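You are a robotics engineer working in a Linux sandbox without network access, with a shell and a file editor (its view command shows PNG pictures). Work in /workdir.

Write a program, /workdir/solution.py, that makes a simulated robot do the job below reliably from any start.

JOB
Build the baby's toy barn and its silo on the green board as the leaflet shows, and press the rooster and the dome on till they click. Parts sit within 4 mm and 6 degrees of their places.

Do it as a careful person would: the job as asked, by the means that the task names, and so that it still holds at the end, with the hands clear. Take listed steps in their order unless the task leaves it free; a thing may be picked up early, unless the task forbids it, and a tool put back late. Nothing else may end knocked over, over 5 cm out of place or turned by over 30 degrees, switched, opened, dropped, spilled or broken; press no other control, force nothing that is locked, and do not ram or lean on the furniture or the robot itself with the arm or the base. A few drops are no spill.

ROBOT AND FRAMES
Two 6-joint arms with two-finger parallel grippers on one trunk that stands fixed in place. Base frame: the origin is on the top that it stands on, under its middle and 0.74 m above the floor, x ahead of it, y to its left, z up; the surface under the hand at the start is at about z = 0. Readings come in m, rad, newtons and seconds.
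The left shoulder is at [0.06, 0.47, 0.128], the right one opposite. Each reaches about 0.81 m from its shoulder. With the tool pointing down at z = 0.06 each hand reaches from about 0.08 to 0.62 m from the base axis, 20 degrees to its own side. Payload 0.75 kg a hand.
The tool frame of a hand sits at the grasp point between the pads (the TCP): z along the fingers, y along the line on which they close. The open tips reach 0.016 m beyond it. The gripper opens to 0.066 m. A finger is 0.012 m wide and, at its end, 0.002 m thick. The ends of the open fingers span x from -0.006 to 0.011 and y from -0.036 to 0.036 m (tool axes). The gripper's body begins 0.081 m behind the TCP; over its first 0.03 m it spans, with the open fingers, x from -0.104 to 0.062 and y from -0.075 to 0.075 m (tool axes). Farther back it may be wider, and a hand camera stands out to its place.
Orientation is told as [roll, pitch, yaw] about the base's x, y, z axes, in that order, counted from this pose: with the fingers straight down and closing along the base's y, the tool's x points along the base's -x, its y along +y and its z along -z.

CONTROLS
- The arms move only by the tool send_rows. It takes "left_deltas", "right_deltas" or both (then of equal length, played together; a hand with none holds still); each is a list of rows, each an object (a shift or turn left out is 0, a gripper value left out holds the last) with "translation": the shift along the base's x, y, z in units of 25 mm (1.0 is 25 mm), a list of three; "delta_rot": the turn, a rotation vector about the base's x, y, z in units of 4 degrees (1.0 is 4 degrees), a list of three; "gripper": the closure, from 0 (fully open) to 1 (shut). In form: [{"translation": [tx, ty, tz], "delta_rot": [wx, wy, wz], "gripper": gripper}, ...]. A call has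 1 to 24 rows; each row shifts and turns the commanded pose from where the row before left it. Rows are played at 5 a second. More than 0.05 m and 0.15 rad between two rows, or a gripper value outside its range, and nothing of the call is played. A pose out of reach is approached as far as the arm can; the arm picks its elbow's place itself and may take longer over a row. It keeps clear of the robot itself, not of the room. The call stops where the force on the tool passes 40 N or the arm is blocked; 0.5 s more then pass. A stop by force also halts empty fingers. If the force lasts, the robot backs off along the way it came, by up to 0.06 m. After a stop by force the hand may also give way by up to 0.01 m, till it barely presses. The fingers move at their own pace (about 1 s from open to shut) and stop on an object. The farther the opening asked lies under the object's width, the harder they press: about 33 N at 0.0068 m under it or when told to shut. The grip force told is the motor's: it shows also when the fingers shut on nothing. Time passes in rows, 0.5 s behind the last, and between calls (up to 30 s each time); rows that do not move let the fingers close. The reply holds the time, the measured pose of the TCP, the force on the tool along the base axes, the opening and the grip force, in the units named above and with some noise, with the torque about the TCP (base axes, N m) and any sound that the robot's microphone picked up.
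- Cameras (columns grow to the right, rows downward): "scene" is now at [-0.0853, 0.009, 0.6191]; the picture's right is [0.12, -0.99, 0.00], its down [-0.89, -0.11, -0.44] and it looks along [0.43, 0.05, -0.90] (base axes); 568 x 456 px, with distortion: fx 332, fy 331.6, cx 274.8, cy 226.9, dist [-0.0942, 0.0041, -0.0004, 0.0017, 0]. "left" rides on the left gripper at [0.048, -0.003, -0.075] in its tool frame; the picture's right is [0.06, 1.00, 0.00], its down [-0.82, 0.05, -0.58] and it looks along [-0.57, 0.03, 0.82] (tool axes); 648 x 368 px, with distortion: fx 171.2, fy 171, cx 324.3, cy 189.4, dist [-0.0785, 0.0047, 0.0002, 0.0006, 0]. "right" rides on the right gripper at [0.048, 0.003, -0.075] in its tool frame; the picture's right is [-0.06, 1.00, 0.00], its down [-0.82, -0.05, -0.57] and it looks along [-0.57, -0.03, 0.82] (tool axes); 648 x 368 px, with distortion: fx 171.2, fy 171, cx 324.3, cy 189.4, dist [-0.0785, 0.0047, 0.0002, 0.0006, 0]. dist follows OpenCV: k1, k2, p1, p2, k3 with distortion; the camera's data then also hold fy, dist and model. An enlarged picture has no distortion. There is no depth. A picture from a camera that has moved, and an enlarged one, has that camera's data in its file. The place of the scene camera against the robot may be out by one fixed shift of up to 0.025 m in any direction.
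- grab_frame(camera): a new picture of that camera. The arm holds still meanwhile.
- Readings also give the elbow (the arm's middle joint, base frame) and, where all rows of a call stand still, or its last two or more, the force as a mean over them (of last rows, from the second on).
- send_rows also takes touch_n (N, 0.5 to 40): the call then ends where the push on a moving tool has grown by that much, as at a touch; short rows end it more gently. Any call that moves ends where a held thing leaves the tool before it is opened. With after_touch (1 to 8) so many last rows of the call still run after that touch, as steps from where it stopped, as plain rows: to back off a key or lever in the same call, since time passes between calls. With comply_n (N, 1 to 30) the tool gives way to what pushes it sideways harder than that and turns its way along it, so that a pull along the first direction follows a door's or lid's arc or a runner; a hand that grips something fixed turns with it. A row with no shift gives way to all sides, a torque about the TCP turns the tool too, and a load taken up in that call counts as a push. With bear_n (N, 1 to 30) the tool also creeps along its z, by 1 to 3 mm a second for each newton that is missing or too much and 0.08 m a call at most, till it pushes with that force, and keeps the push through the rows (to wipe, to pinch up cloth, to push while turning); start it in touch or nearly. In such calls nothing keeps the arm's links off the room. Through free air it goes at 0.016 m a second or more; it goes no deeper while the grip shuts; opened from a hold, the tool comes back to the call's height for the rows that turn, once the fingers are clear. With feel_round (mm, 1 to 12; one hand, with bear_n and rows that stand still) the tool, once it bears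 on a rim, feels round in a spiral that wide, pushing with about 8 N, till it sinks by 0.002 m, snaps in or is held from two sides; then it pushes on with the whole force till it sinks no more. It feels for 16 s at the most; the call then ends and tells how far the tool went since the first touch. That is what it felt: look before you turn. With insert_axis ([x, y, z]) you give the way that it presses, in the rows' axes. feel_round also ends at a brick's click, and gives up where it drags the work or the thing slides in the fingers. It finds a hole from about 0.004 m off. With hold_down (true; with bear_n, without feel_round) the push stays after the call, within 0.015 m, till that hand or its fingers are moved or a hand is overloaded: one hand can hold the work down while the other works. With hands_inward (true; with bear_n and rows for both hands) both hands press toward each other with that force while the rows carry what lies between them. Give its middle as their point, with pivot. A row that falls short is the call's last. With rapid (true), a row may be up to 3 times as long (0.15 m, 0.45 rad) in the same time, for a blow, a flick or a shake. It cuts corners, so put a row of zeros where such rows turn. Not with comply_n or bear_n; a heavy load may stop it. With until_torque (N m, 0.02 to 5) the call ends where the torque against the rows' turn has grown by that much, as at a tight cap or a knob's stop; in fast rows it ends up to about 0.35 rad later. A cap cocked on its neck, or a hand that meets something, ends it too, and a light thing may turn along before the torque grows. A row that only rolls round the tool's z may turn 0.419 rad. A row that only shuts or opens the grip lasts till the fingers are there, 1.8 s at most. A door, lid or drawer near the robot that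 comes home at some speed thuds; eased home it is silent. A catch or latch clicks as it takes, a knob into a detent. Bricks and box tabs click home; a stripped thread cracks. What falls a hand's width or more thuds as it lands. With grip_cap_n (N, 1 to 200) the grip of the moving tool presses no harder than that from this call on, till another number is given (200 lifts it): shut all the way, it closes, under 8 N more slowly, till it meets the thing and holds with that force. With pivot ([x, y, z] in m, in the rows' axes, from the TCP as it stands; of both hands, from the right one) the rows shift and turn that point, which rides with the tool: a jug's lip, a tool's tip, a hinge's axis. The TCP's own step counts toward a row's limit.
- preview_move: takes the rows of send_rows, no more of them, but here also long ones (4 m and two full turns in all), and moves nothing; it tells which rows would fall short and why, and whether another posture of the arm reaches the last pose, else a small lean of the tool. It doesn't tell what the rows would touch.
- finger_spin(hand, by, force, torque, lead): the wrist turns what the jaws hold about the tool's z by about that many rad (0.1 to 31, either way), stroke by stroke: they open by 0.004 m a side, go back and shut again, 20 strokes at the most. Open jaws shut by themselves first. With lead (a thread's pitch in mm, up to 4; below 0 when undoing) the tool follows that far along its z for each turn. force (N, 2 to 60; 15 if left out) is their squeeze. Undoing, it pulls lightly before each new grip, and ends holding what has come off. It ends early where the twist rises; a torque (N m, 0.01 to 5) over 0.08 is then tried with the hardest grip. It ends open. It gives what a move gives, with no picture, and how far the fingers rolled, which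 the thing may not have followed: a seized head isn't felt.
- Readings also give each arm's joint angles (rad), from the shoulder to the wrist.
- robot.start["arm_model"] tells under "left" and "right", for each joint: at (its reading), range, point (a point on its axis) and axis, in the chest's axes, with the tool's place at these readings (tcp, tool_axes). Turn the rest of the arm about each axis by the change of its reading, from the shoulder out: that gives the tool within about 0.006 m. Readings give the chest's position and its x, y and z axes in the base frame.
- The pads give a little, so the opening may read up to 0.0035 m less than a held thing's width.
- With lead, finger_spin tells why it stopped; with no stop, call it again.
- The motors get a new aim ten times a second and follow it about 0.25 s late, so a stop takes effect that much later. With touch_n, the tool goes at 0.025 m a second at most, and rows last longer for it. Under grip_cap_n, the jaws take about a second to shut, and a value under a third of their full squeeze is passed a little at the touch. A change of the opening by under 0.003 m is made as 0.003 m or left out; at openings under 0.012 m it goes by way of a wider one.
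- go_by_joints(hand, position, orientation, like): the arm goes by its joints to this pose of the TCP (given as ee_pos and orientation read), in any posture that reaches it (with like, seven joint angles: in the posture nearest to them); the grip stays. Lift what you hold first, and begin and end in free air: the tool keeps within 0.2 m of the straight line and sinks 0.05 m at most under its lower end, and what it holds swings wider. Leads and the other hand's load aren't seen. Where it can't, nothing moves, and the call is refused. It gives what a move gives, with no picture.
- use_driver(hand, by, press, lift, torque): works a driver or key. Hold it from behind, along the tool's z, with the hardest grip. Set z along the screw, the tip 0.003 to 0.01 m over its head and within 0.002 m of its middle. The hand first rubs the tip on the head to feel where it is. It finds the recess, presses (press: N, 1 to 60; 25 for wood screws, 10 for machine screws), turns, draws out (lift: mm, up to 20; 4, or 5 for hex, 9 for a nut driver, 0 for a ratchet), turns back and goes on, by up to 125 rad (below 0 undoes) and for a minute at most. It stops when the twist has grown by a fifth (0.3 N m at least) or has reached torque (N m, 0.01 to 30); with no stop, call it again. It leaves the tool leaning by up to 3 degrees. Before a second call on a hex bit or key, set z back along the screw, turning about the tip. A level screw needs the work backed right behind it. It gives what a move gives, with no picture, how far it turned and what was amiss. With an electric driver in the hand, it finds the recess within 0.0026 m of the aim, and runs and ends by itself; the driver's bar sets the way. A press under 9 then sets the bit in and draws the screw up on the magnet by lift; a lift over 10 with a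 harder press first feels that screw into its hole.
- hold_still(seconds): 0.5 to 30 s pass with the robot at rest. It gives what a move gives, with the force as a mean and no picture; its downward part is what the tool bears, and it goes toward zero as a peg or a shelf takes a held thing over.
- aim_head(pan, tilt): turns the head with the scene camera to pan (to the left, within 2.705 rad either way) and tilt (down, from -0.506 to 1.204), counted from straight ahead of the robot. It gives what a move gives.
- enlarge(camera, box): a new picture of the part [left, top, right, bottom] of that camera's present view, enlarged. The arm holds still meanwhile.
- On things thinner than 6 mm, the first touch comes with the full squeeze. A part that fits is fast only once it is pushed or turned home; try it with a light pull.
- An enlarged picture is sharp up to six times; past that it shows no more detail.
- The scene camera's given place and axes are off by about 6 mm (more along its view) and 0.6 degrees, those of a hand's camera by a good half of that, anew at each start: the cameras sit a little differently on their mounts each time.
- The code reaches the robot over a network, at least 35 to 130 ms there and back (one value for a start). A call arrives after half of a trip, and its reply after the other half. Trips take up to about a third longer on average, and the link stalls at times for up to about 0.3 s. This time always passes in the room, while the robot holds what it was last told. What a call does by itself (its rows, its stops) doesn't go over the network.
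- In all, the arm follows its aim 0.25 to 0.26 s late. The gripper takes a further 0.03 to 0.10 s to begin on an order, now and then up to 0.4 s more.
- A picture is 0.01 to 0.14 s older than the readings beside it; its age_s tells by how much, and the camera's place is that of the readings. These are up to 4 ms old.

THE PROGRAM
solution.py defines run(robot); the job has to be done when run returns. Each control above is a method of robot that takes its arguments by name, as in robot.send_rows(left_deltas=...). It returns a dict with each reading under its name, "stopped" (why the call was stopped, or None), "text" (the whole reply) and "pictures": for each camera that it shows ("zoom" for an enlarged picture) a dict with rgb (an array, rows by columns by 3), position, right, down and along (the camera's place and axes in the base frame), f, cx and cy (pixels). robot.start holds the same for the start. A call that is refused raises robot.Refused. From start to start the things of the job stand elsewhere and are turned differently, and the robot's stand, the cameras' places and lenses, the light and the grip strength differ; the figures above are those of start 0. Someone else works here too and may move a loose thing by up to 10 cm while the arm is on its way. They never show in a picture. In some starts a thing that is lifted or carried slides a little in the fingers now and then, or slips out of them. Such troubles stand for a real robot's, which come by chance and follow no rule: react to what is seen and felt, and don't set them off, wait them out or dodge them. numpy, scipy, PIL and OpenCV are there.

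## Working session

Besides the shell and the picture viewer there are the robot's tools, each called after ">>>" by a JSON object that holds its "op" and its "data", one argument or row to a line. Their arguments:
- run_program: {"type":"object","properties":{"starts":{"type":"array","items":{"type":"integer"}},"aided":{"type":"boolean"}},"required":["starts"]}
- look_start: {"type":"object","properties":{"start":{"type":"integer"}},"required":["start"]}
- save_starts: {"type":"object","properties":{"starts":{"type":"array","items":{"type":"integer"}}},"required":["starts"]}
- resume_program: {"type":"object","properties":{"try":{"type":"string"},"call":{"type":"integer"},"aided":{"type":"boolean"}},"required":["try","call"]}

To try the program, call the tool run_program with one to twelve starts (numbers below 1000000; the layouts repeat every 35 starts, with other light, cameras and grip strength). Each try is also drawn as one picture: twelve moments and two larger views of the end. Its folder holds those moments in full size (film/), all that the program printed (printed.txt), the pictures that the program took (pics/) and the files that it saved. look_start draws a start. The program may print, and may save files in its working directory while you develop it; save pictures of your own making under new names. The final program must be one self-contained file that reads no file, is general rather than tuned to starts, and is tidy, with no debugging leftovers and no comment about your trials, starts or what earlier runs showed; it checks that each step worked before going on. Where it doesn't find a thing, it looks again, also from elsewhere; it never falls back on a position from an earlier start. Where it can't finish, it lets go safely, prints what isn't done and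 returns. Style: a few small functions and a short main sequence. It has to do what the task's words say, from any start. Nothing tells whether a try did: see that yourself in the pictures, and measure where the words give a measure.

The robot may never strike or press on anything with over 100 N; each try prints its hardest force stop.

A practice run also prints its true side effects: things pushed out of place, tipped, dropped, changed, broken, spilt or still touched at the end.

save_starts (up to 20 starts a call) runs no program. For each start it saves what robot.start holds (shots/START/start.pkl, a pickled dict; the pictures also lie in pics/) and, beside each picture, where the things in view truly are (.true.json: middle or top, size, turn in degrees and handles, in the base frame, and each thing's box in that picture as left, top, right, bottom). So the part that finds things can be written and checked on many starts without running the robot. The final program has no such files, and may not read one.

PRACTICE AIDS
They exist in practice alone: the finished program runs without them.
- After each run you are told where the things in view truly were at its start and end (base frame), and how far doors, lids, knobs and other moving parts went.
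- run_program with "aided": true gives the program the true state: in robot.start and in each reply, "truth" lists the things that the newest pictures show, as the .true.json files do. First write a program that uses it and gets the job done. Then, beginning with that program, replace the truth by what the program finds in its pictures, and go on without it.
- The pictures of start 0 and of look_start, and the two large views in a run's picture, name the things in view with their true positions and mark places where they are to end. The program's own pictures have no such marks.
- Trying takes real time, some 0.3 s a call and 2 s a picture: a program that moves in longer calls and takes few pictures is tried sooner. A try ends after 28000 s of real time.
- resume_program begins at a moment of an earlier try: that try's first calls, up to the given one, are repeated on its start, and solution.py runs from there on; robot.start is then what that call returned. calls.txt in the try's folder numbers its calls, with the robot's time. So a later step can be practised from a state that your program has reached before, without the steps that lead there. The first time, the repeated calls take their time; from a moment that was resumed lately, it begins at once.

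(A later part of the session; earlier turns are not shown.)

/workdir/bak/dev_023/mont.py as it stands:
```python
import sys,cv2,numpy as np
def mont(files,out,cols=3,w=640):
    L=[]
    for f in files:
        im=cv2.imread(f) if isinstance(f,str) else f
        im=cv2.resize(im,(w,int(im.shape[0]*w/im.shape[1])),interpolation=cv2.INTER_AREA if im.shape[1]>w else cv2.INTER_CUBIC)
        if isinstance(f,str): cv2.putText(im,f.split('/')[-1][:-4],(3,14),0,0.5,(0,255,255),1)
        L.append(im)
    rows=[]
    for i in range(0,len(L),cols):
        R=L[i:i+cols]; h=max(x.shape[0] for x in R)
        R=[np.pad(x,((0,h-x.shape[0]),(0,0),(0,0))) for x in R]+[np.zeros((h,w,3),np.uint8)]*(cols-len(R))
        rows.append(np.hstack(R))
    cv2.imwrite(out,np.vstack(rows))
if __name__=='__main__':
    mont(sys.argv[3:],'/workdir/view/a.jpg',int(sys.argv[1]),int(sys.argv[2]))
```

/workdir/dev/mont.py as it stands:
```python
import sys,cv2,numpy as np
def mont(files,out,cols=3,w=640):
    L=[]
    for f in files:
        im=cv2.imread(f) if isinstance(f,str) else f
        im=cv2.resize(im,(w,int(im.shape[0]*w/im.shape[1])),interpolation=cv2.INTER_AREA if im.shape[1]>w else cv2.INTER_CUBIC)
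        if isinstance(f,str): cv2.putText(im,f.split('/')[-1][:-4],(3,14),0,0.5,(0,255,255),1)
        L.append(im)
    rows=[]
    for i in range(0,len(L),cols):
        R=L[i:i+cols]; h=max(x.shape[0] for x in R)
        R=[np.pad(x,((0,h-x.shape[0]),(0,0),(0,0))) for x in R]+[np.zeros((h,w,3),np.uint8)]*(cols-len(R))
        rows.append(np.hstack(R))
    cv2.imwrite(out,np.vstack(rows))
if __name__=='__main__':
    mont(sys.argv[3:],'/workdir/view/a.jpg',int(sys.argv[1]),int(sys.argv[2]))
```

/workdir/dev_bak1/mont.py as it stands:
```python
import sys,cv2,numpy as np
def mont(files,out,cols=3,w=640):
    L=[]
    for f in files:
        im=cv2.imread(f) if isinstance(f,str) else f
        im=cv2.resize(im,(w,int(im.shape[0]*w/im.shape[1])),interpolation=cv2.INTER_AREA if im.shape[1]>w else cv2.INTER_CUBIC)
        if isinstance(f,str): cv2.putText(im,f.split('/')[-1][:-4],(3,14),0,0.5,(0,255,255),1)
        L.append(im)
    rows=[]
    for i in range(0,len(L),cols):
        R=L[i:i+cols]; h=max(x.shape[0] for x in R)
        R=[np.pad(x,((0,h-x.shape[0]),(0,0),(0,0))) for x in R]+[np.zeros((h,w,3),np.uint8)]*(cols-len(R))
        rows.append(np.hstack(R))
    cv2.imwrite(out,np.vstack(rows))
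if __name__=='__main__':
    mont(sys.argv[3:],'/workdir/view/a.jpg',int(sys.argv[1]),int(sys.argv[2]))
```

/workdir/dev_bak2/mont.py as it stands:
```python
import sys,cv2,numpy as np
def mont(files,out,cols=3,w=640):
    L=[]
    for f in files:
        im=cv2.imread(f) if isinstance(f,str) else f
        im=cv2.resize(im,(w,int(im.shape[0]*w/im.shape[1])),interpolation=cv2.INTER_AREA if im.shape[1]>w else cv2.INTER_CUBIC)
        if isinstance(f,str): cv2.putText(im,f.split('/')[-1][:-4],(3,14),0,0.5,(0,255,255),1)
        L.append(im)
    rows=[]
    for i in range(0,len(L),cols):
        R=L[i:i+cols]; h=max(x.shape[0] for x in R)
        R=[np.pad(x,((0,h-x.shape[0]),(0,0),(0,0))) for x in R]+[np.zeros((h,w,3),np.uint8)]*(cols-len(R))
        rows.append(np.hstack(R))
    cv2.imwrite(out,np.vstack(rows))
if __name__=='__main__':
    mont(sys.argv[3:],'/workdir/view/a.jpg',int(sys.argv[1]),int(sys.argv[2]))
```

>>> {"op": "run_program", "data": {
  "starts": [136,137,138,139,140,141,142,143,144,145,146,147],
  "aided": true
}}

```text
start 136: the program ran to its end; ended at 1276 s after 899 calls; force stops 0; side effects: none; picture: runs/039_start136/film.png
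truly, at the start (base frame, m): barn board middle [0.287, -0.001, 0.065], turned 24.0 degrees; window wall middle [0.401, 0.233, 0.05], turned -86.0 degrees; end wall middle [0.352, 0.229, 0.05], turned -86.0 degrees; end wall middle [0.302, 0.225, 0.05], turned -86.0 degrees; door wall middle [0.252, 0.221, 0.05], turned -86.0 degrees; corner post middle [0.339, 0.414, 0.055], turned -107.0 degrees; corner post middle [0.392, 0.398, 0.055], turned -107.0 degrees; corner post middle [0.446, 0.382, 0.055], turned -107.0 degrees; corner post middle [0.5, 0.366, 0.055], turned -107.0 degrees; barn roof middle [0.4, -0.242, 0.049], turned -90.0 degrees; silo drum middle [0.174, -0.289, 0.024], turned 3.0 degrees; silo drum middle [0.211, -0.551, 0.024], turned -48.0 degrees; rooster vane middle [0.309, -0.506, 0.006], turned 93.0 degrees; silo dome middle [0.312, -0.376, 0.017], turned -93.0 degrees; slotted stand middle [0.327, 0.227, 0.011], turned -86.0 degrees; barn leaflet middle [0.602, -0.042, 0.133], turned -87.0 degrees
truly, at the end (base frame, m): barn board middle [0.287, -0.001, 0.065], turned 24.0 degrees; window wall middle [0.231, 0.026, 0.064], turned 24.0 degrees; end wall middle [0.187, -0.045, 0.064], turned 114.0 degrees; end wall middle [0.315, 0.012, 0.064], turned 114.0 degrees; door wall middle [0.27, -0.06, 0.064], turned -156.0 degrees; corner post middle [0.206, -0.089, 0.058], turned -156.0 degrees; corner post middle [0.334, -0.032, 0.058], turned -66.0 degrees; corner post middle [0.295, 0.056, 0.058], turned 114.0 degrees; corner post middle [0.167, -0.002, 0.058], turned 114.0 degrees; barn roof middle [0.25, -0.016, 0.149], turned -156.0 degrees; silo drum middle [0.378, 0.04, 0.094], turned -62.0 degrees; silo drum middle [0.379,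 0.04, 0.046], turned -1.0 degrees; rooster vane middle [0.248, -0.017, 0.214], turned 24.0 degrees; silo dome middle [0.379, 0.04, 0.135], turned -177.0 degrees; post holder middle [0.414, 0.391, 0.01], turned -107.0 degrees; slotted stand middle [0.325, 0.227, 0.011], turned -85.0 degrees
Mishap: the drum is not where it was
Mishap: the dome is not home yet
Done: the barn and its silo stand, and the rooster and the dome have clicked.

start 137: the program ran to its end; ended at 985 s after 718 calls; force stops 0; side effects: none; picture: runs/039_start137/film.png
truly, at the start (base frame, m): barn board middle [0.187, 0.169, 0.065], turned -170.0 degrees; window wall middle [0.381, 0.388, 0.05], turned -89.0 degrees; end wall middle [0.331, 0.387, 0.05], turned -89.0 degrees; end wall middle [0.281, 0.386, 0.05], turned -89.0 degrees; door wall middle [0.231, 0.385, 0.05], turned -89.0 degrees; corner post middle [0.225, 0.551, 0.055], turned -87.0 degrees; corner post middle [0.281, 0.554, 0.055], turned -87.0 degrees; corner post middle [0.337, 0.556, 0.055], turned -87.0 degrees; corner post middle [0.393, 0.559, 0.055], turned -87.0 degrees; barn roof middle [0.377, -0.173, 0.049], turned -87.0 degrees; silo drum middle [0.405, 0.153, 0.024], turned 80.0 degrees; silo drum middle [0.251, -0.247, 0.024], turned -149.0 degrees; rooster vane middle [0.523, -0.227, 0.006], turned 95.0 degrees; silo dome middle [0.223, -0.081, 0.017], turned -85.0 degrees; slotted stand middle [0.306, 0.387, 0.011], turned -89.0 degrees; farm animals box middle [0.725, -0.37, 0.07], turned -97.0 degrees
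truly, at the end (base frame, m): barn board middle [0.187, 0.169, 0.065], turned -170.0 degrees; window wall middle [0.236, 0.129, 0.064], turned -170.0 degrees; end wall middle [0.295, 0.189, 0.064], turned 100.0 degrees; end wall middle [0.157, 0.164, 0.064], turned 100.0 degrees; door wall middle [0.218, 0.224, 0.064], turned -170.0 degrees; corner post middle [0.149, 0.212, 0.058], turned -170.0 degrees; corner post middle [0.166, 0.117, 0.058], turned -170.0 degrees; corner post middle [0.286, 0.237, 0.058], turned -170.0 degrees; corner post middle [0.304, 0.142, 0.058], turned -170.0 degrees; barn roof middle [0.227, 0.178, 0.149], turned 10.0 degrees; silo drum middle [0.088, 0.152, 0.046], turned -108.0 degrees; silo drum middle [0.088, 0.152, 0.094], turned 123.0 degrees; rooster vane middle [0.229, 0.178, 0.214], turned -170.0 degrees; silo dome middle [0.088, 0.151, 0.135], turned -54.0 degrees; slotted stand middle [0.305, 0.387, 0.011], turned -89.0 degrees; post holder middle [0.307, 0.555, 0.01], turned -87.0 degrees
Mishap: the drum is not where it was
Done: the barn and its silo stand, and the rooster and the dome have clicked.

start 138: the program ran to its end; ended at 1346 s after 1014 calls; force stops 0; side effects: none; picture: runs/039_start138/film.png
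truly, at the start (base frame, m): barn board middle [0.275, -0.053, 0.065], turned 24.0 degrees; window wall middle [0.395, 0.174, 0.05], turned -90.0 degrees; end wall middle [0.345, 0.174, 0.05], turned -90.0 degrees; end wall middle [0.295, 0.173, 0.05], turned -90.0 degrees; door wall middle [0.245, 0.173, 0.05], turned -90.0 degrees; corner post middle [0.212, 0.363, 0.055], turned -91.0 degrees; corner post middle [0.268, 0.363, 0.055], turned -91.0 degrees; corner post middle [0.324, 0.362, 0.055], turned -91.0 degrees; corner post middle [0.38, 0.361, 0.055], turned -91.0 degrees; barn roof middle [0.399, -0.301, 0.049], turned -90.0 degrees; silo drum middle [0.271, -0.466, 0.024], turned -17.0 degrees; silo drum middle [0.274, -0.353, 0.024], turned -64.0 degrees; rooster vane middle [0.286, -0.247, 0.006], turned 104.0 degrees; silo dome middle [0.441, -0.498, 0.017], turned -73.0 degrees; slotted stand middle [0.32, 0.173, 0.011], turned -90.0 degrees; post holder middle [0.296, 0.362, 0.01], turned -91.0 degrees
truly, at the end (base frame, m): barn board middle [0.275, -0.053, 0.065], turned 23.0 degrees; window wall middle [0.219, -0.025, 0.064], turned -157.0 degrees; end wall middle [0.173, -0.097, 0.064], turned -66.0 degrees; end wall middle [0.303, -0.041, 0.064], turned 114.0 degrees; door wall middle [0.257, -0.113, 0.064], turned -157.0 degrees; corner post middle [0.322, -0.085, 0.058], turned -67.0 degrees; corner post middle [0.283, 0.003, 0.058], turned 114.0 degrees; corner post middle [0.193, -0.141, 0.058], turned 23.0 degrees; corner post middle [0.154, -0.053, 0.058], turned -66.0 degrees; barn roof middle [0.238, -0.069, 0.149], turned -157.0 degrees; silo drum middle [0.367, -0.013, 0.094], turned 168.0 degrees; silo drum middle [0.367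, -0.013, 0.046], turned -42.0 degrees; rooster vane middle [0.236, -0.07, 0.214], turned 23.0 degrees; silo dome middle [0.366, -0.013, 0.135], turned -179.0 degrees; post holder middle [0.289, 0.363, 0.01], turned -91.0 degrees; slotted stand middle [0.317, 0.174, 0.011], turned -90.0 degrees
Mishap: the dome is not home yet
Done: the barn and its silo stand, and the rooster and the dome have clicked.

start 139: the program ran to its end; ended at 1158 s after 834 calls; force stops 0; side effects: none; picture: runs/039_start139/film.png
truly, at the start (base frame, m): barn board middle [0.172, -0.076, 0.065], turned 83.0 degrees; window wall middle [0.394, 0.187, 0.05], turned -82.0 degrees; end wall middle [0.344, 0.18, 0.05], turned -82.0 degrees; end wall middle [0.295, 0.174, 0.05], turned -82.0 degrees; door wall middle [0.245, 0.167, 0.05], turned -82.0 degrees; corner post middle [0.253, 0.372, 0.055], turned -101.0 degrees; corner post middle [0.308, 0.361, 0.055], turned -101.0 degrees; corner post middle [0.363, 0.35, 0.055], turned -101.0 degrees; corner post middle [0.417, 0.339, 0.055], turned -101.0 degrees; barn roof middle [0.363, -0.478, 0.049], turned 1.0 degrees; silo drum middle [0.195, -0.414, 0.024], turned 56.0 degrees; silo drum middle [0.341, -0.171, 0.024], turned 116.0 degrees; rooster vane middle [0.287, -0.335, 0.006], turned -139.0 degrees; silo dome middle [0.522, -0.458, 0.017], turned -140.0 degrees; slotted stand middle [0.319, 0.177, 0.011], turned -82.0 degrees; post holder middle [0.335, 0.355, 0.01], turned -101.0 degrees
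truly, at the end (base frame, m): barn board middle [0.146, -0.152, 0.065], turned 88.0 degrees; window wall middle [0.096, -0.19, 0.064], turned 88.0 degrees; end wall middle [0.141, -0.262, 0.064], turned -2.0 degrees; end wall middle [0.146, -0.122, 0.064], turned 178.0 degrees; door wall middle [0.192, -0.194, 0.064], turned -92.0 degrees; corner post middle [0.19, -0.264, 0.058], turned 89.0 degrees; corner post middle [0.195, -0.124, 0.058], turned 88.0 degrees; corner post middle [0.099, -0.12, 0.058], turned 178.0 degrees; corner post middle [0.093, -0.261, 0.058], turned -92.0 degrees; barn roof middle [0.144, -0.192, 0.149], turned 88.0 degrees; silo drum middle [0.149, -0.053, 0.094], turned 141.0 degrees; silo drum middle [0.149, -0.052, 0.046], turned 61.0 degrees; rooster vane middle [0.144, -0.194, 0.214], turned 89.0 degrees; silo dome middle [0.15, -0.052, 0.135], turned -131.0 degrees; post holder middle [0.33, 0.359, 0.01], turned -102.0 degrees
Mishap: the board is not where it was
Done: the barn and its silo stand, and the rooster and the dome have clicked.

start 140: the program ran to its end; ended at 1011 s after 718 calls; force stops 0; side effects: none; picture: runs/039_start140/film.png
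truly, at the start (base frame, m): barn board middle [0.22, 0.095, 0.065], turned 10.0 degrees; window wall middle [0.383, 0.365, 0.05], turned -58.0 degrees; end wall middle [0.341, 0.339, 0.05], turned -58.0 degrees; end wall middle [0.298, 0.312, 0.05], turned -58.0 degrees; door wall middle [0.256, 0.286, 0.05], turned -58.0 degrees; corner post middle [0.257, 0.564, 0.055], turned -114.0 degrees; corner post middle [0.309, 0.541, 0.055], turned -114.0 degrees; corner post middle [0.36, 0.518, 0.055], turned -114.0 degrees; corner post middle [0.411, 0.495, 0.055], turned -114.0 degrees; barn roof middle [0.406, -0.14, 0.049], turned -81.0 degrees; silo drum middle [0.218, -0.153, 0.024], turned 71.0 degrees; silo drum middle [0.195, -0.387, 0.024], turned -135.0 degrees; rooster vane middle [0.276, -0.419, 0.006], turned -176.0 degrees; silo dome middle [0.442, -0.333, 0.017], turned -119.0 degrees; slotted stand middle [0.32, 0.325, 0.011], turned -58.0 degrees; barn leaflet middle [0.617, 0.102, 0.133], turned -95.0 degrees
truly, at the end (base frame, m): barn board middle [0.22, 0.095, 0.065], turned 10.0 degrees; window wall middle [0.171, 0.135, 0.064], turned 10.0 degrees; end wall middle [0.112, 0.077, 0.064], turned -80.0 degrees; end wall middle [0.25, 0.1, 0.064], turned -80.0 degrees; door wall middle [0.189, 0.04, 0.064], turned -170.0 degrees; corner post middle [0.258, 0.052, 0.058], turned -170.0 degrees; corner post middle [0.241, 0.147, 0.058], turned -80.0 degrees; corner post middle [0.12, 0.029, 0.058], turned -170.0 degrees; corner post middle [0.103, 0.124, 0.058], turned -170.0 degrees; barn roof middle [0.181, 0.087, 0.149], turned 10.0 degrees; silo drum middle [0.318, 0.111, 0.046], turned -18.0 degrees; silo drum middle [0.319, 0.111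, 0.094], turned -104.0 degrees; rooster vane middle [0.179, 0.087, 0.214], turned 10.0 degrees; silo dome middle [0.318, 0.112, 0.135], turned -128.0 degrees; post holder middle [0.331, 0.529, 0.01], turned -114.0 degrees; slotted stand middle [0.32, 0.326, 0.011], turned -58.0 degrees
Done: the barn and its silo stand, and the rooster and the dome have clicked.

start 141: the program ran to its end; ended at 1141 s after 793 calls; force stops 0; side effects: none; picture: runs/039_start141/film.png
truly, at the start (base frame, m): barn board middle [0.304, -0.158, 0.065], turned 171.0 degrees; window wall middle [0.309, 0.152, 0.05], turned -85.0 degrees; end wall middle [0.259, 0.148, 0.05], turned -85.0 degrees; end wall middle [0.209, 0.144, 0.05], turned -85.0 degrees; door wall middle [0.159, 0.139, 0.05], turned -85.0 degrees; corner post middle [0.204, 0.302, 0.055], turned -66.0 degrees; corner post middle [0.256, 0.325, 0.055], turned -66.0 degrees; corner post middle [0.307, 0.347, 0.055], turned -66.0 degrees; corner post middle [0.358, 0.37, 0.055], turned -66.0 degrees; barn roof middle [0.38, -0.392, 0.049], turned -94.0 degrees; silo drum middle [0.22, -0.004, 0.024], turned -130.0 degrees; silo drum middle [0.179, -0.388, 0.024], turned -167.0 degrees; rooster vane middle [0.213, -0.494, 0.006], turned -166.0 degrees; silo dome middle [0.555, -0.472, 0.017], turned 41.0 degrees; post holder middle [0.281, 0.336, 0.01], turned -66.0 degrees; farm animals box middle [0.725, -0.57, 0.07], turned -97.0 degrees
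truly, at the end (base frame, m): barn board middle [0.304, -0.159, 0.065], turned 171.0 degrees; window wall middle [0.337, -0.212, 0.064], turned 171.0 degrees; end wall middle [0.274, -0.155, 0.064], turned -98.0 degrees; corner post middle [0.267, -0.202, 0.058], turned 171.0 degrees; corner post middle [0.406, -0.223, 0.058], turned 171.0 degrees; corner post middle [0.281, -0.107, 0.058], turned -99.0 degrees; barn roof middle [0.345, -0.164, 0.149], turned -9.0 degrees; silo drum middle [0.205, -0.144, 0.046], turned -101.0 degrees; silo drum middle [0.205, -0.144, 0.094], turned -15.0 degrees; rooster vane middle [0.347, -0.164, 0.214], turned 172.0 degrees; silo dome middle [0.205, -0.144, 0.135], turned 71.0 degrees; post holder middle [0.281, 0.34, 0.01], turned -67.0 degrees
Done: the barn and its silo stand, and the rooster and the dome have clicked.

start 142: the program ran to its end; ended at 1152 s after 669 calls; force stops 1, the hardest at 40 N; side effects: none; picture: runs/039_start142/film.png
truly, at the start (base frame, m): barn board middle [0.263, -0.017, 0.065], turned 179.0 degrees; window wall middle [0.453, 0.163, 0.05], turned -93.0 degrees; end wall middle [0.403, 0.166, 0.05], turned -93.0 degrees; end wall middle [0.353, 0.168, 0.05], turned -93.0 degrees; door wall middle [0.303, 0.171, 0.05], turned -93.0 degrees; corner post middle [0.292, 0.38, 0.055], turned -108.0 degrees; corner post middle [0.345, 0.362, 0.055], turned -108.0 degrees; corner post middle [0.398, 0.345, 0.055], turned -108.0 degrees; corner post middle [0.451, 0.327, 0.055], turned -108.0 degrees; barn roof middle [0.443, -0.378, 0.049], turned -133.0 degrees; silo drum middle [0.195, -0.268, 0.024], turned 41.0 degrees; silo drum middle [0.268, -0.489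, 0.024], turned 158.0 degrees; rooster vane middle [0.363, -0.164, 0.006], turned 119.0 degrees; silo dome middle [0.351, -0.579, 0.017], turned -95.0 degrees; slotted stand middle [0.378, 0.167, 0.011], turned -93.0 degrees; post holder middle [0.372, 0.353, 0.01], turned -108.0 degrees
truly, at the end (base frame, m): barn board middle [0.263, -0.017, 0.065], turned 179.0 degrees; window wall middle [0.453, 0.163, 0.05], turned -93.0 degrees; end wall middle [0.408, 0.18, 0.05], turned -93.0 degrees; end wall middle [0.353, 0.168, 0.05], turned -93.0 degrees; door wall middle [0.303, 0.171, 0.05], turned -93.0 degrees; corner post middle [0.374, 0.029, 0.058], turned -90.0 degrees; corner post middle [0.232, -0.065, 0.058], turned -91.0 degrees; corner post middle [0.412, 0.086, 0.032], turned -88.0 degrees; corner post middle [0.373, -0.067, 0.058], turned -1.0 degrees; barn roof middle [0.443, -0.378, 0.049], turned -133.0 degrees; silo drum middle [0.195, -0.268, 0.024], turned 41.0 degrees; silo drum middle [0.268, -0.489, 0.024], turned 158.0 degrees; rooster vane middle [0.363, -0.164, 0.006], turned 119.0 degrees; silo dome middle [0.351, -0.579, 0.017], turned -95.0 degrees; post holder middle [0.369, 0.354, 0.01], turned -108.0 degrees
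Mishap: the left arm was stopped: stopped in row 24 (left hand): the held thing left the tool; the commanded pose is now the measured one
Mishap: the left arm was stopped: stopped in row 1 (left hand): the force on the tool passed its limit at 40 N (the readings are from after the stop); the commanded pose is now the measured one
Mishap: neither arm can get at the post
Mishap: neither arm can get at the post
Mishap: neither arm can get at the post
Mishap: neither arm can get at the post
Mishap: neither arm can get at the post
Mishap: neither arm can get at the post
Mishap: neither arm can get at the post
Mishap: neither arm can get at the post
Mishap: neither arm can get at the post
Mishap: neither arm can get at the post
Mishap: neither arm can get at the post
Mishap: neither arm can get at the post
Stopped: too many mishaps
Not done: post, window wall, end wall, end wall, door wall, roof, rooster, drum, drum, dome

start 143: the program ran to its end; ended at 933 s after 710 calls; force stops 0; side effects: none; picture: runs/039_start143/film.png
truly, at the start (base frame, m): barn board middle [0.28, 0.119, 0.065], turned -37.0 degrees; window wall middle [0.463, 0.384, 0.05], turned -89.0 degrees; end wall middle [0.413, 0.383, 0.05], turned -89.0 degrees; end wall middle [0.363, 0.383, 0.05], turned -89.0 degrees; door wall middle [0.313, 0.382, 0.05], turned -89.0 degrees; corner post middle [0.217, 0.551, 0.055], turned -84.0 degrees; corner post middle [0.272, 0.557, 0.055], turned -84.0 degrees; corner post middle [0.328, 0.562, 0.055], turned -84.0 degrees; corner post middle [0.384, 0.568, 0.055], turned -84.0 degrees; barn roof middle [0.342, -0.163, 0.049], turned -162.0 degrees; silo drum middle [0.162, -0.254, 0.024], turned -175.0 degrees; silo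 drum middle [0.549, -0.244, 0.024], turned -9.0 degrees; rooster vane middle [0.143, -0.086, 0.006], turned -177.0 degrees; silo dome middle [0.301, -0.384, 0.017], turned -14.0 degrees; slotted stand middle [0.388, 0.383, 0.011], turned -89.0 degrees; farm animals box middle [0.725, -0.37, 0.07], turned -97.0 degrees
truly, at the end (base frame, m): barn board middle [0.28, 0.119, 0.065], turned -36.0 degrees; window wall middle [0.276, 0.182, 0.064], turned 144.0 degrees; end wall middle [0.192, 0.185, 0.064], turned -126.0 degrees; end wall middle [0.305, 0.101, 0.064], turned 54.0 degrees; door wall middle [0.22, 0.103, 0.064], turned -37.0 degrees; corner post middle [0.276, 0.062, 0.058], turned -36.0 degrees; corner post middle [0.333, 0.14, 0.058], turned -36.0 degrees; corner post middle [0.163, 0.145, 0.058], turned -36.0 degrees; corner post middle [0.22, 0.223, 0.058], turned -36.0 degrees; barn roof middle [0.248, 0.143, 0.149], turned 143.0 degrees; silo drum middle [0.361, 0.06, 0.094], turned 147.0 degrees; silo drum middle [0.36, 0.06, 0.046], turned 10.0 degrees; rooster vane middle [0.246, 0.144, 0.214], turned -37.0 degrees; silo dome middle [0.36, 0.059, 0.135], turned -49.0 degrees; post holder middle [0.298, 0.559, 0.01], turned -84.0 degrees; slotted stand middle [0.386, 0.383, 0.011], turned -90.0 degrees
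Done: the barn and its silo stand, and the rooster and the dome have clicked.

start 144: the program ran to its end; ended at 933 s after 690 calls; force stops 0; side effects: none; picture: runs/039_start144/film.png
truly, at the start (base frame, m): barn board middle [0.296, -0.036, 0.065], turned 2.0 degrees; window wall middle [0.278, 0.246, 0.05], turned -65.0 degrees; end wall middle [0.232, 0.225, 0.05], turned -65.0 degrees; end wall middle [0.187, 0.204, 0.05], turned -65.0 degrees; door wall middle [0.142, 0.183, 0.05], turned -65.0 degrees; corner post middle [0.391, 0.412, 0.055], turned -121.0 degrees; corner post middle [0.439, 0.384, 0.055], turned -121.0 degrees; corner post middle [0.488, 0.355, 0.055], turned -121.0 degrees; corner post middle [0.536, 0.327, 0.055], turned -121.0 degrees; barn roof middle [0.37, -0.239, 0.049], turned -77.0 degrees; silo drum middle [0.2, -0.194, 0.024], turned 22.0 degrees; silo drum middle [0.153, -0.364, 0.024], turned -1.0 degrees; rooster vane middle [0.233, -0.282, 0.006], turned -39.0 degrees; silo dome middle [0.416, -0.443, 0.017], turned -53.0 degrees; slotted stand middle [0.21, 0.214, 0.011], turned -65.0 degrees; post holder middle [0.464, 0.369, 0.01], turned -121.0 degrees
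truly, at the end (base frame, m): barn board middle [0.296, -0.036, 0.065], turned 2.0 degrees; window wall middle [0.254, 0.011, 0.064], turned -178.0 degrees; end wall middle [0.186, -0.039, 0.064], turned -88.0 degrees; end wall middle [0.325, -0.034, 0.064], turned -87.0 degrees; door wall middle [0.258, -0.084, 0.064], turned -178.0 degrees; corner post middle [0.188, -0.088, 0.058], turned -177.0 degrees; corner post middle [0.324, 0.014, 0.058], turned -178.0 degrees; corner post middle [0.328, -0.082, 0.058], turned 92.0 degrees; corner post middle [0.184, 0.008, 0.058], turned -178.0 degrees; barn roof middle [0.256, -0.037, 0.149], turned 2.0 degrees; silo drum middle [0.396, -0.031, 0.046], turned 3.0 degrees; silo drum middle [0.395, -0.031, 0.094], turned -103.0 degrees; rooster vane middle [0.254, -0.037, 0.214], turned 2.0 degrees; silo dome middle [0.396, -0.031, 0.135], turned -152.0 degrees; post holder middle [0.461, 0.371, 0.01], turned -121.0 degrees; slotted stand middle [0.21, 0.214, 0.011], turned -65.0 degrees
Done: the barn and its silo stand, and the rooster and the dome have clicked.

start 145: the program ran to its end; ended at 1050 s after 755 calls; force stops 0; side effects: none; picture: runs/039_start145/film.png
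truly, at the start (base frame, m): barn board middle [0.301, 0.13, 0.065], turned 86.0 degrees; window wall middle [0.455, 0.371, 0.05], turned -96.0 degrees; end wall middle [0.405, 0.376, 0.05], turned -96.0 degrees; end wall middle [0.355, 0.381, 0.05], turned -96.0 degrees; door wall middle [0.306, 0.385, 0.05], turned -96.0 degrees; corner post middle [0.214, 0.525, 0.055], turned -80.0 degrees; corner post middle [0.269, 0.535, 0.055], turned -80.0 degrees; corner post middle [0.325, 0.545, 0.055], turned -80.0 degrees; corner post middle [0.38, 0.555, 0.055], turned -80.0 degrees; barn roof middle [0.431, -0.177, 0.049], turned 100.0 degrees; silo drum middle [0.156, -0.004, 0.024], turned 159.0 degrees; silo drum middle [0.087, -0.179, 0.024], turned 30.0 degrees; rooster vane middle [0.245, -0.345, 0.006], turned -35.0 degrees; silo dome middle [0.101, -0.324, 0.017], turned 59.0 degrees; slotted stand middle [0.38, 0.378, 0.011], turned -96.0 degrees; post holder middle [0.297, 0.54, 0.01], turned -80.0 degrees
truly, at the end (base frame, m): barn board middle [0.301, 0.13, 0.065], turned 86.0 degrees; window wall middle [0.25, 0.093, 0.064], turned 86.0 degrees; end wall middle [0.293, 0.02, 0.064], turned -4.0 degrees; end wall middle [0.303, 0.16, 0.064], turned 176.0 degrees; door wall middle [0.346, 0.086, 0.064], turned 86.0 degrees; corner post middle [0.351, 0.156, 0.058], turned -94.0 degrees; corner post middle [0.255, 0.164, 0.058], turned -4.0 degrees; corner post middle [0.341, 0.017, 0.058], turned -4.0 degrees; corner post middle [0.245, 0.024, 0.058], turned -95.0 degrees; barn roof middle [0.298, 0.09, 0.149], turned 86.0 degrees; silo drum middle [0.309, 0.23, 0.094], turned -5.0 degrees; silo drum middle [0.309, 0.229, 0.046], turned 22.0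 degrees; rooster vane middle [0.298, 0.088, 0.214], turned 85.0 degrees; silo dome middle [0.308, 0.23, 0.135], turned 9.0 degrees; post holder middle [0.292, 0.539, 0.01], turned -80.0 degrees; slotted stand middle [0.38, 0.378, 0.011], turned -96.0 degrees
Mishap: the roof is not where it was
Mishap: the right arm was stopped: stopped in row 8 (right hand): the held thing left the tool; the commanded pose is now the measured one
Done: the barn and its silo stand, and the rooster and the dome have clicked.

start 146: the program ran to its end; ended at 1112 s after 818 calls; force stops 0; side effects: none; picture: runs/039_start146/film.png
truly, at the start (base frame, m): barn board middle [0.228, -0.067, 0.065], turned -28.0 degrees; window wall middle [0.318, 0.183, 0.05], turned -85.0 degrees; end wall middle [0.269, 0.179, 0.05], turned -85.0 degrees; end wall middle [0.219, 0.175, 0.05], turned -85.0 degrees; door wall middle [0.169, 0.171, 0.05], turned -85.0 degrees; corner post middle [0.15, 0.321, 0.055], turned -71.0 degrees; corner post middle [0.202, 0.339, 0.055], turned -71.0 degrees; corner post middle [0.255, 0.357, 0.055], turned -71.0 degrees; corner post middle [0.308, 0.376, 0.055], turned -71.0 degrees; barn roof middle [0.433, -0.37, 0.049], turned -127.0 degrees; silo drum middle [0.241, -0.455, 0.024], turned -72.0 degrees; silo drum middle [0.039, -0.277, 0.024], turned -13.0 degrees; rooster vane middle [0.228, -0.367, 0.006], turned 51.0 degrees; silo dome middle [0.18, -0.616, 0.017], turned 64.0 degrees; slotted stand middle [0.244, 0.177, 0.011], turned -85.0 degrees; barn leaflet middle [0.561, -0.007, 0.133], turned -80.0 degrees
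truly, at the end (base frame, m): barn board middle [0.228, -0.067, 0.065], turned -28.0 degrees; window wall middle [0.215, -0.006, 0.064], turned 153.0 degrees; end wall middle [0.132, -0.015, 0.064], turned 62.0 degrees; end wall middle [0.255, -0.08, 0.064], turned 63.0 degrees; door wall middle [0.171, -0.09, 0.064], turned -28.0 degrees; corner post middle [0.233, -0.123, 0.058], turned 62.0 degrees; corner post middle [0.277, -0.038, 0.058], turned -28.0 degrees; corner post middle [0.109, -0.058, 0.058], turned -28.0 degrees; corner post middle [0.153, 0.027, 0.058], turned 152.0 degrees; barn roof middle [0.193, -0.047, 0.149], turned 152.0 degrees; silo drum middle [0.317, -0.113, 0.094], turned -125.0 degrees; silo drum middle [0.317, -0.113, 0.046], turned -102.0 degrees; rooster vane middle [0.191, -0.046, 0.214], turned -27.0 degrees; silo dome middle [0.317, -0.113, 0.135], turned 99.0 degrees; post holder middle [0.224, 0.35, 0.01], turned -71.0 degrees; slotted stand middle [0.244, 0.177, 0.011], turned -85.0 degrees
Done: the barn and its silo stand, and the rooster and the dome have clicked.

start 147: the program ran to its end; ended at 1016 s after 719 calls; force stops 0; side effects: none; picture: runs/039_start147/film.png
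truly, at the start (base frame, m): barn board middle [0.344, 0.128, 0.065], turned -93.0 degrees; window wall middle [0.424, 0.366, 0.05], turned -94.0 degrees; end wall middle [0.374, 0.37, 0.05], turned -94.0 degrees; end wall middle [0.324, 0.374, 0.05], turned -94.0 degrees; door wall middle [0.275, 0.378, 0.05], turned -94.0 degrees; corner post middle [0.219, 0.584, 0.055], turned -112.0 degrees; corner post middle [0.271, 0.563, 0.055], turned -112.0 degrees; corner post middle [0.322, 0.542, 0.055], turned -112.0 degrees; corner post middle [0.374, 0.521, 0.055], turned -112.0 degrees; barn roof middle [0.317, -0.159, 0.049], turned -94.0 degrees; silo drum middle [0.297, -0.384, 0.024], turned -17.0 degrees; silo drum middle [0.064, -0.154, 0.024], turned 73.0 degrees; rooster vane middle [0.093, -0.293, 0.006], turned -153.0 degrees; silo dome middle [0.561, -0.304, 0.017], turned -91.0 degrees; slotted stand middle [0.349, 0.372, 0.011], turned -94.0 degrees; barn leaflet middle [0.637, 0.21, 0.133], turned -89.0 degrees
truly, at the end (base frame, m): barn board middle [0.344, 0.128, 0.065], turned -93.0 degrees; window wall middle [0.395, 0.165, 0.064], turned 87.0 degrees; end wall middle [0.351, 0.237, 0.064], turned 177.0 degrees; end wall middle [0.343, 0.098, 0.064], turned -3.0 degrees; door wall middle [0.297, 0.17, 0.064], turned -93.0 degrees; corner post middle [0.398, 0.235, 0.058], turned -93.0 degrees; corner post middle [0.301, 0.24, 0.058], turned -93.0 degrees; corner post middle [0.391, 0.095, 0.058], turned -93.0 degrees; corner post middle [0.294, 0.1, 0.058], turned -93.0 degrees; barn roof middle [0.347, 0.167, 0.149], turned -93.0 degrees; silo drum middle [0.339, 0.028, 0.094], turned -33.0 degrees; silo drum middle [0.339, 0.028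, 0.046], turned 47.0 degrees; rooster vane middle [0.347, 0.169, 0.214], turned -93.0 degrees; silo dome middle [0.339, 0.028, 0.135], turned -63.0 degrees; post holder middle [0.296, 0.552, 0.01], turned -112.0 degrees; slotted stand middle [0.347, 0.373, 0.011], turned -94.0 degrees
Done: the barn and its silo stand, and the rooster and the dome have clicked.
```

```bash
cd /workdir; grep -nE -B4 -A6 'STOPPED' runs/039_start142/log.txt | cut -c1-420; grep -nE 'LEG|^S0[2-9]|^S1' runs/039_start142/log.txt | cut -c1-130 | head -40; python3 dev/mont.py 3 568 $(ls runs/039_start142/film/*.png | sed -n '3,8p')
```

```text
54-L025 c91 t120 l hand[-0.7 -0.1 -0.8 0.2 -0.1 -0.1] holde[-1.3 -0.  0.4 -0.  0.  0. ]0.99/143,0.99/106 post[0.3 -0.1 -0.1 -0.2 -0.3 -0.7]0.99/155,0.97/59
55-L026 c94 t122 l hand[-0.  0.1 -0.2 0.  0.  0. ] holde[-0.1 0.1 0.1 0. -0.  0. ]0.99/143,1.00/101 post[-0.  0. -0.1 -0. -0. -0.3]1.00/110,0.97/60
56-     settle 0 z-1.1
57-L027 c99 t129 l hand[0. -0.2 0.4 0.  0. -0. ] post[0.  0.6 0. -0.4 -0.  0.1]0.95/121,0.86/74
58:  STOPPED c100 t135.8 stopped in row 24 (left hand): the held thing left the tool; the commanded pose is now the measured one | left_ee_pos: [0.3732, 0.0308, 0.1521] left_contact_force: [-1.0, 1.6, 1.4] left_width: 0.0 left_joint angles: [0.873, 0.538, 0.0, 1.068, 0.218, 1.372, -0.787] right_ee_pos: [0.2527, -0.4707, 0.3371] right_contact_force: [1.6, 0.5, -0.5] right_width: 0.0661 right_joint angles: [-0.003, -0.
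59-Mishap: the left arm was stopped: stopped in row 24 (left hand): the held thing left the tool; the commanded pose is now the measured one
60-==== RECOVER call 100 t136
61-   travel off 12.7
62-S028 c116 post True [317.8 -45.4  30.2] yaw 139.5 up 0.00 pics 2 None
63-==== STEP 2 post call 118 t151
64-LEG post left cost 0.1 spot False axis [-0.  -0.2 -1. ] [ 0.   3.3 85.4]
--
82-   sunk [-0.9 -0.3 -5.7 -0.2  0.9  0.2] F [-2.4  4.3 22.6]
83-   lower [-0.9 -0.3  8.4 -0.2  0.9  0.2] F [-2.4  4.3 22.6]
84-L036 c178 t251 l hand[-0.1 0.2 0.3 0. -0.1 -0.1] obs[-0.1 0.1 -0.5 -0.1 -0.  0. ] board[0.1 0.1 -0. -0. -0. -0. ]0.79/36,1.00/15,0.56/44 post[-1.5 0.6 -0.4 -0.3 -1.3 -0. ]0.95/22,0.40/50,0.53/105
85-   lower [-0.3  0.3 -0.5  1.   0.2  0.1] F [ 2.6 -1.5 24.8]
86:  STOPPED c179 t256.7 stopped in row 1 (left hand): the force on the tool passed its limit at 40 N (the readings are from after the stop); the commanded pose is now the measured one | left_ee_pos: [0.3723, 0.0395, 0.0698] left_contact_force: [-1.0, 1.4, 2.6] left_width: 0.0304 left_joint angles: [0.874, 0.578, 0.0, 1.272, 0.201, 1.152, 2.323] right_ee_pos: [0.2511, 0.0495, 0.0914] right_contact_force: [-0.3, -8.2,
87-Mishap: the left arm was stopped: stopped in row 1 (left hand): the force on the tool passed its limit at 40 N (the readings are from after the stop); the commanded pose is now the measured one
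88-==== RECOVER call 179 t257
89-  TEXT c181 stops so far: 1, the hardest at 40 N
90-  TEXT c182 stops so far: 1, the hardest at 40 N
91-  TEXT c183 stops so far: 1, the hardest at 40 N
92-   travel off 9.1
30:LEG post left cost 2.5 spot False axis [-0.  -0.4 -0.9] [ 0.   3.9 50.6]
51:LEG post left cost 0.1 spot False axis [ 0.   0.2 -1. ] [ 0.   1.6 86.4]
62:S028 c116 post True [317.8 -45.4  30.2] yaw 139.5 up 0.00 pics 2 None
64:LEG post left cost 0.1 spot False axis [-0.  -0.2 -1. ] [ 0.   3.3 85.4]
97:S037 c200 post True [421.3 130.3  17.9] yaw -15.6 up -0.01 pics 1 None
98:S038 c201 end wall True [411.7 170.7   7.8] yaw -92.7 up 0.99 pics 1 None
147:LEG post right cost 21.4 spot False axis [ 0.   0.6 -0.8] [-0.  -4.4 83.8]
250:LEG post left cost 1.0 spot False axis [ 0.2  0.  -1. ] [ 1.6  0.  86.4]
312:LEG post left cost inf spot False axis [1.  0.  0.1] [-4.2  0.  84.1]
319:S074 c433 post True [411.9  47.5  14. ] yaw 148.0 up 0.01 pics 1 None
321:LEG post left cost inf spot False axis [1.  0.  0.1] [-4.2  0.  84.1]
324:S075 c448 post True [405.6  41.9  17.7] yaw 148.8 up 0.03 pics 1 None
355:LEG post left cost inf spot False axis [1.  0.  0.1] [-4.2  0.  84.1]
358:S084 c490 post True [401.9  41.4  22.3] yaw 148.3 up 0.02 pics 1 None
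360:LEG post left cost inf spot False axis [1.  0.  0.1] [-4.2  0.  84.1]
363:S085 c505 post True [398.1  40.8  26.9] yaw 147.9 up 0.01 pics 1 None
365:LEG post left cost inf spot False axis [1.  0.  0.1] [-4.2  0.  84.1]
368:S086 c521 post True [395.8  40.6  29.8] yaw 147.6 up 0.00 pics 1 None
370:LEG post left cost inf spot False axis [1.  0.  0.1] [-4.2  0.  84.1]
373:S087 c536 post True [414.2  44.8   8.5] yaw 148.2 up 0.01 pics 1 None
403:LEG post left cost inf spot False axis [1.  0.  0.1] [-4.2  0.  84.1]
406:S096 c577 post True [404.7  52.   27.6] yaw 149.9 up 0.07 pics 1 None
408:LEG post left cost inf spot False axis [1.  0.  0.1] [-4.2  0.  84.1]
411:S097 c592 post True [388.2  27.3  28.7] yaw 147.5 up -0.00 pics 1 None
413:LEG post left cost inf spot False axis [1.  0.  0.1] [-4.2  0.  84.1]
416:S098 c608 post True [407.9  42.2  14.8] yaw 147.9 up 0.01 pics 1 None
418:LEG post left cost inf spot False axis [1.  0.  0.1] [-4.2  0.  84.1]
421:S099 c623 post True [411.1  44.1  12.1] yaw 148.2 up 0.01 pics 1 None
452:LEG post left cost inf spot False axis [1.  0.  0.1] [-4.2  0.  84.1]
455:S108 c665 post True [412.7  46.   11.5] yaw 147.7 up -0.01 pics 1 None
457:LEG post left cost inf spot False axis [1.  0.  0.1] [-4.2  0.  84.1]
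```

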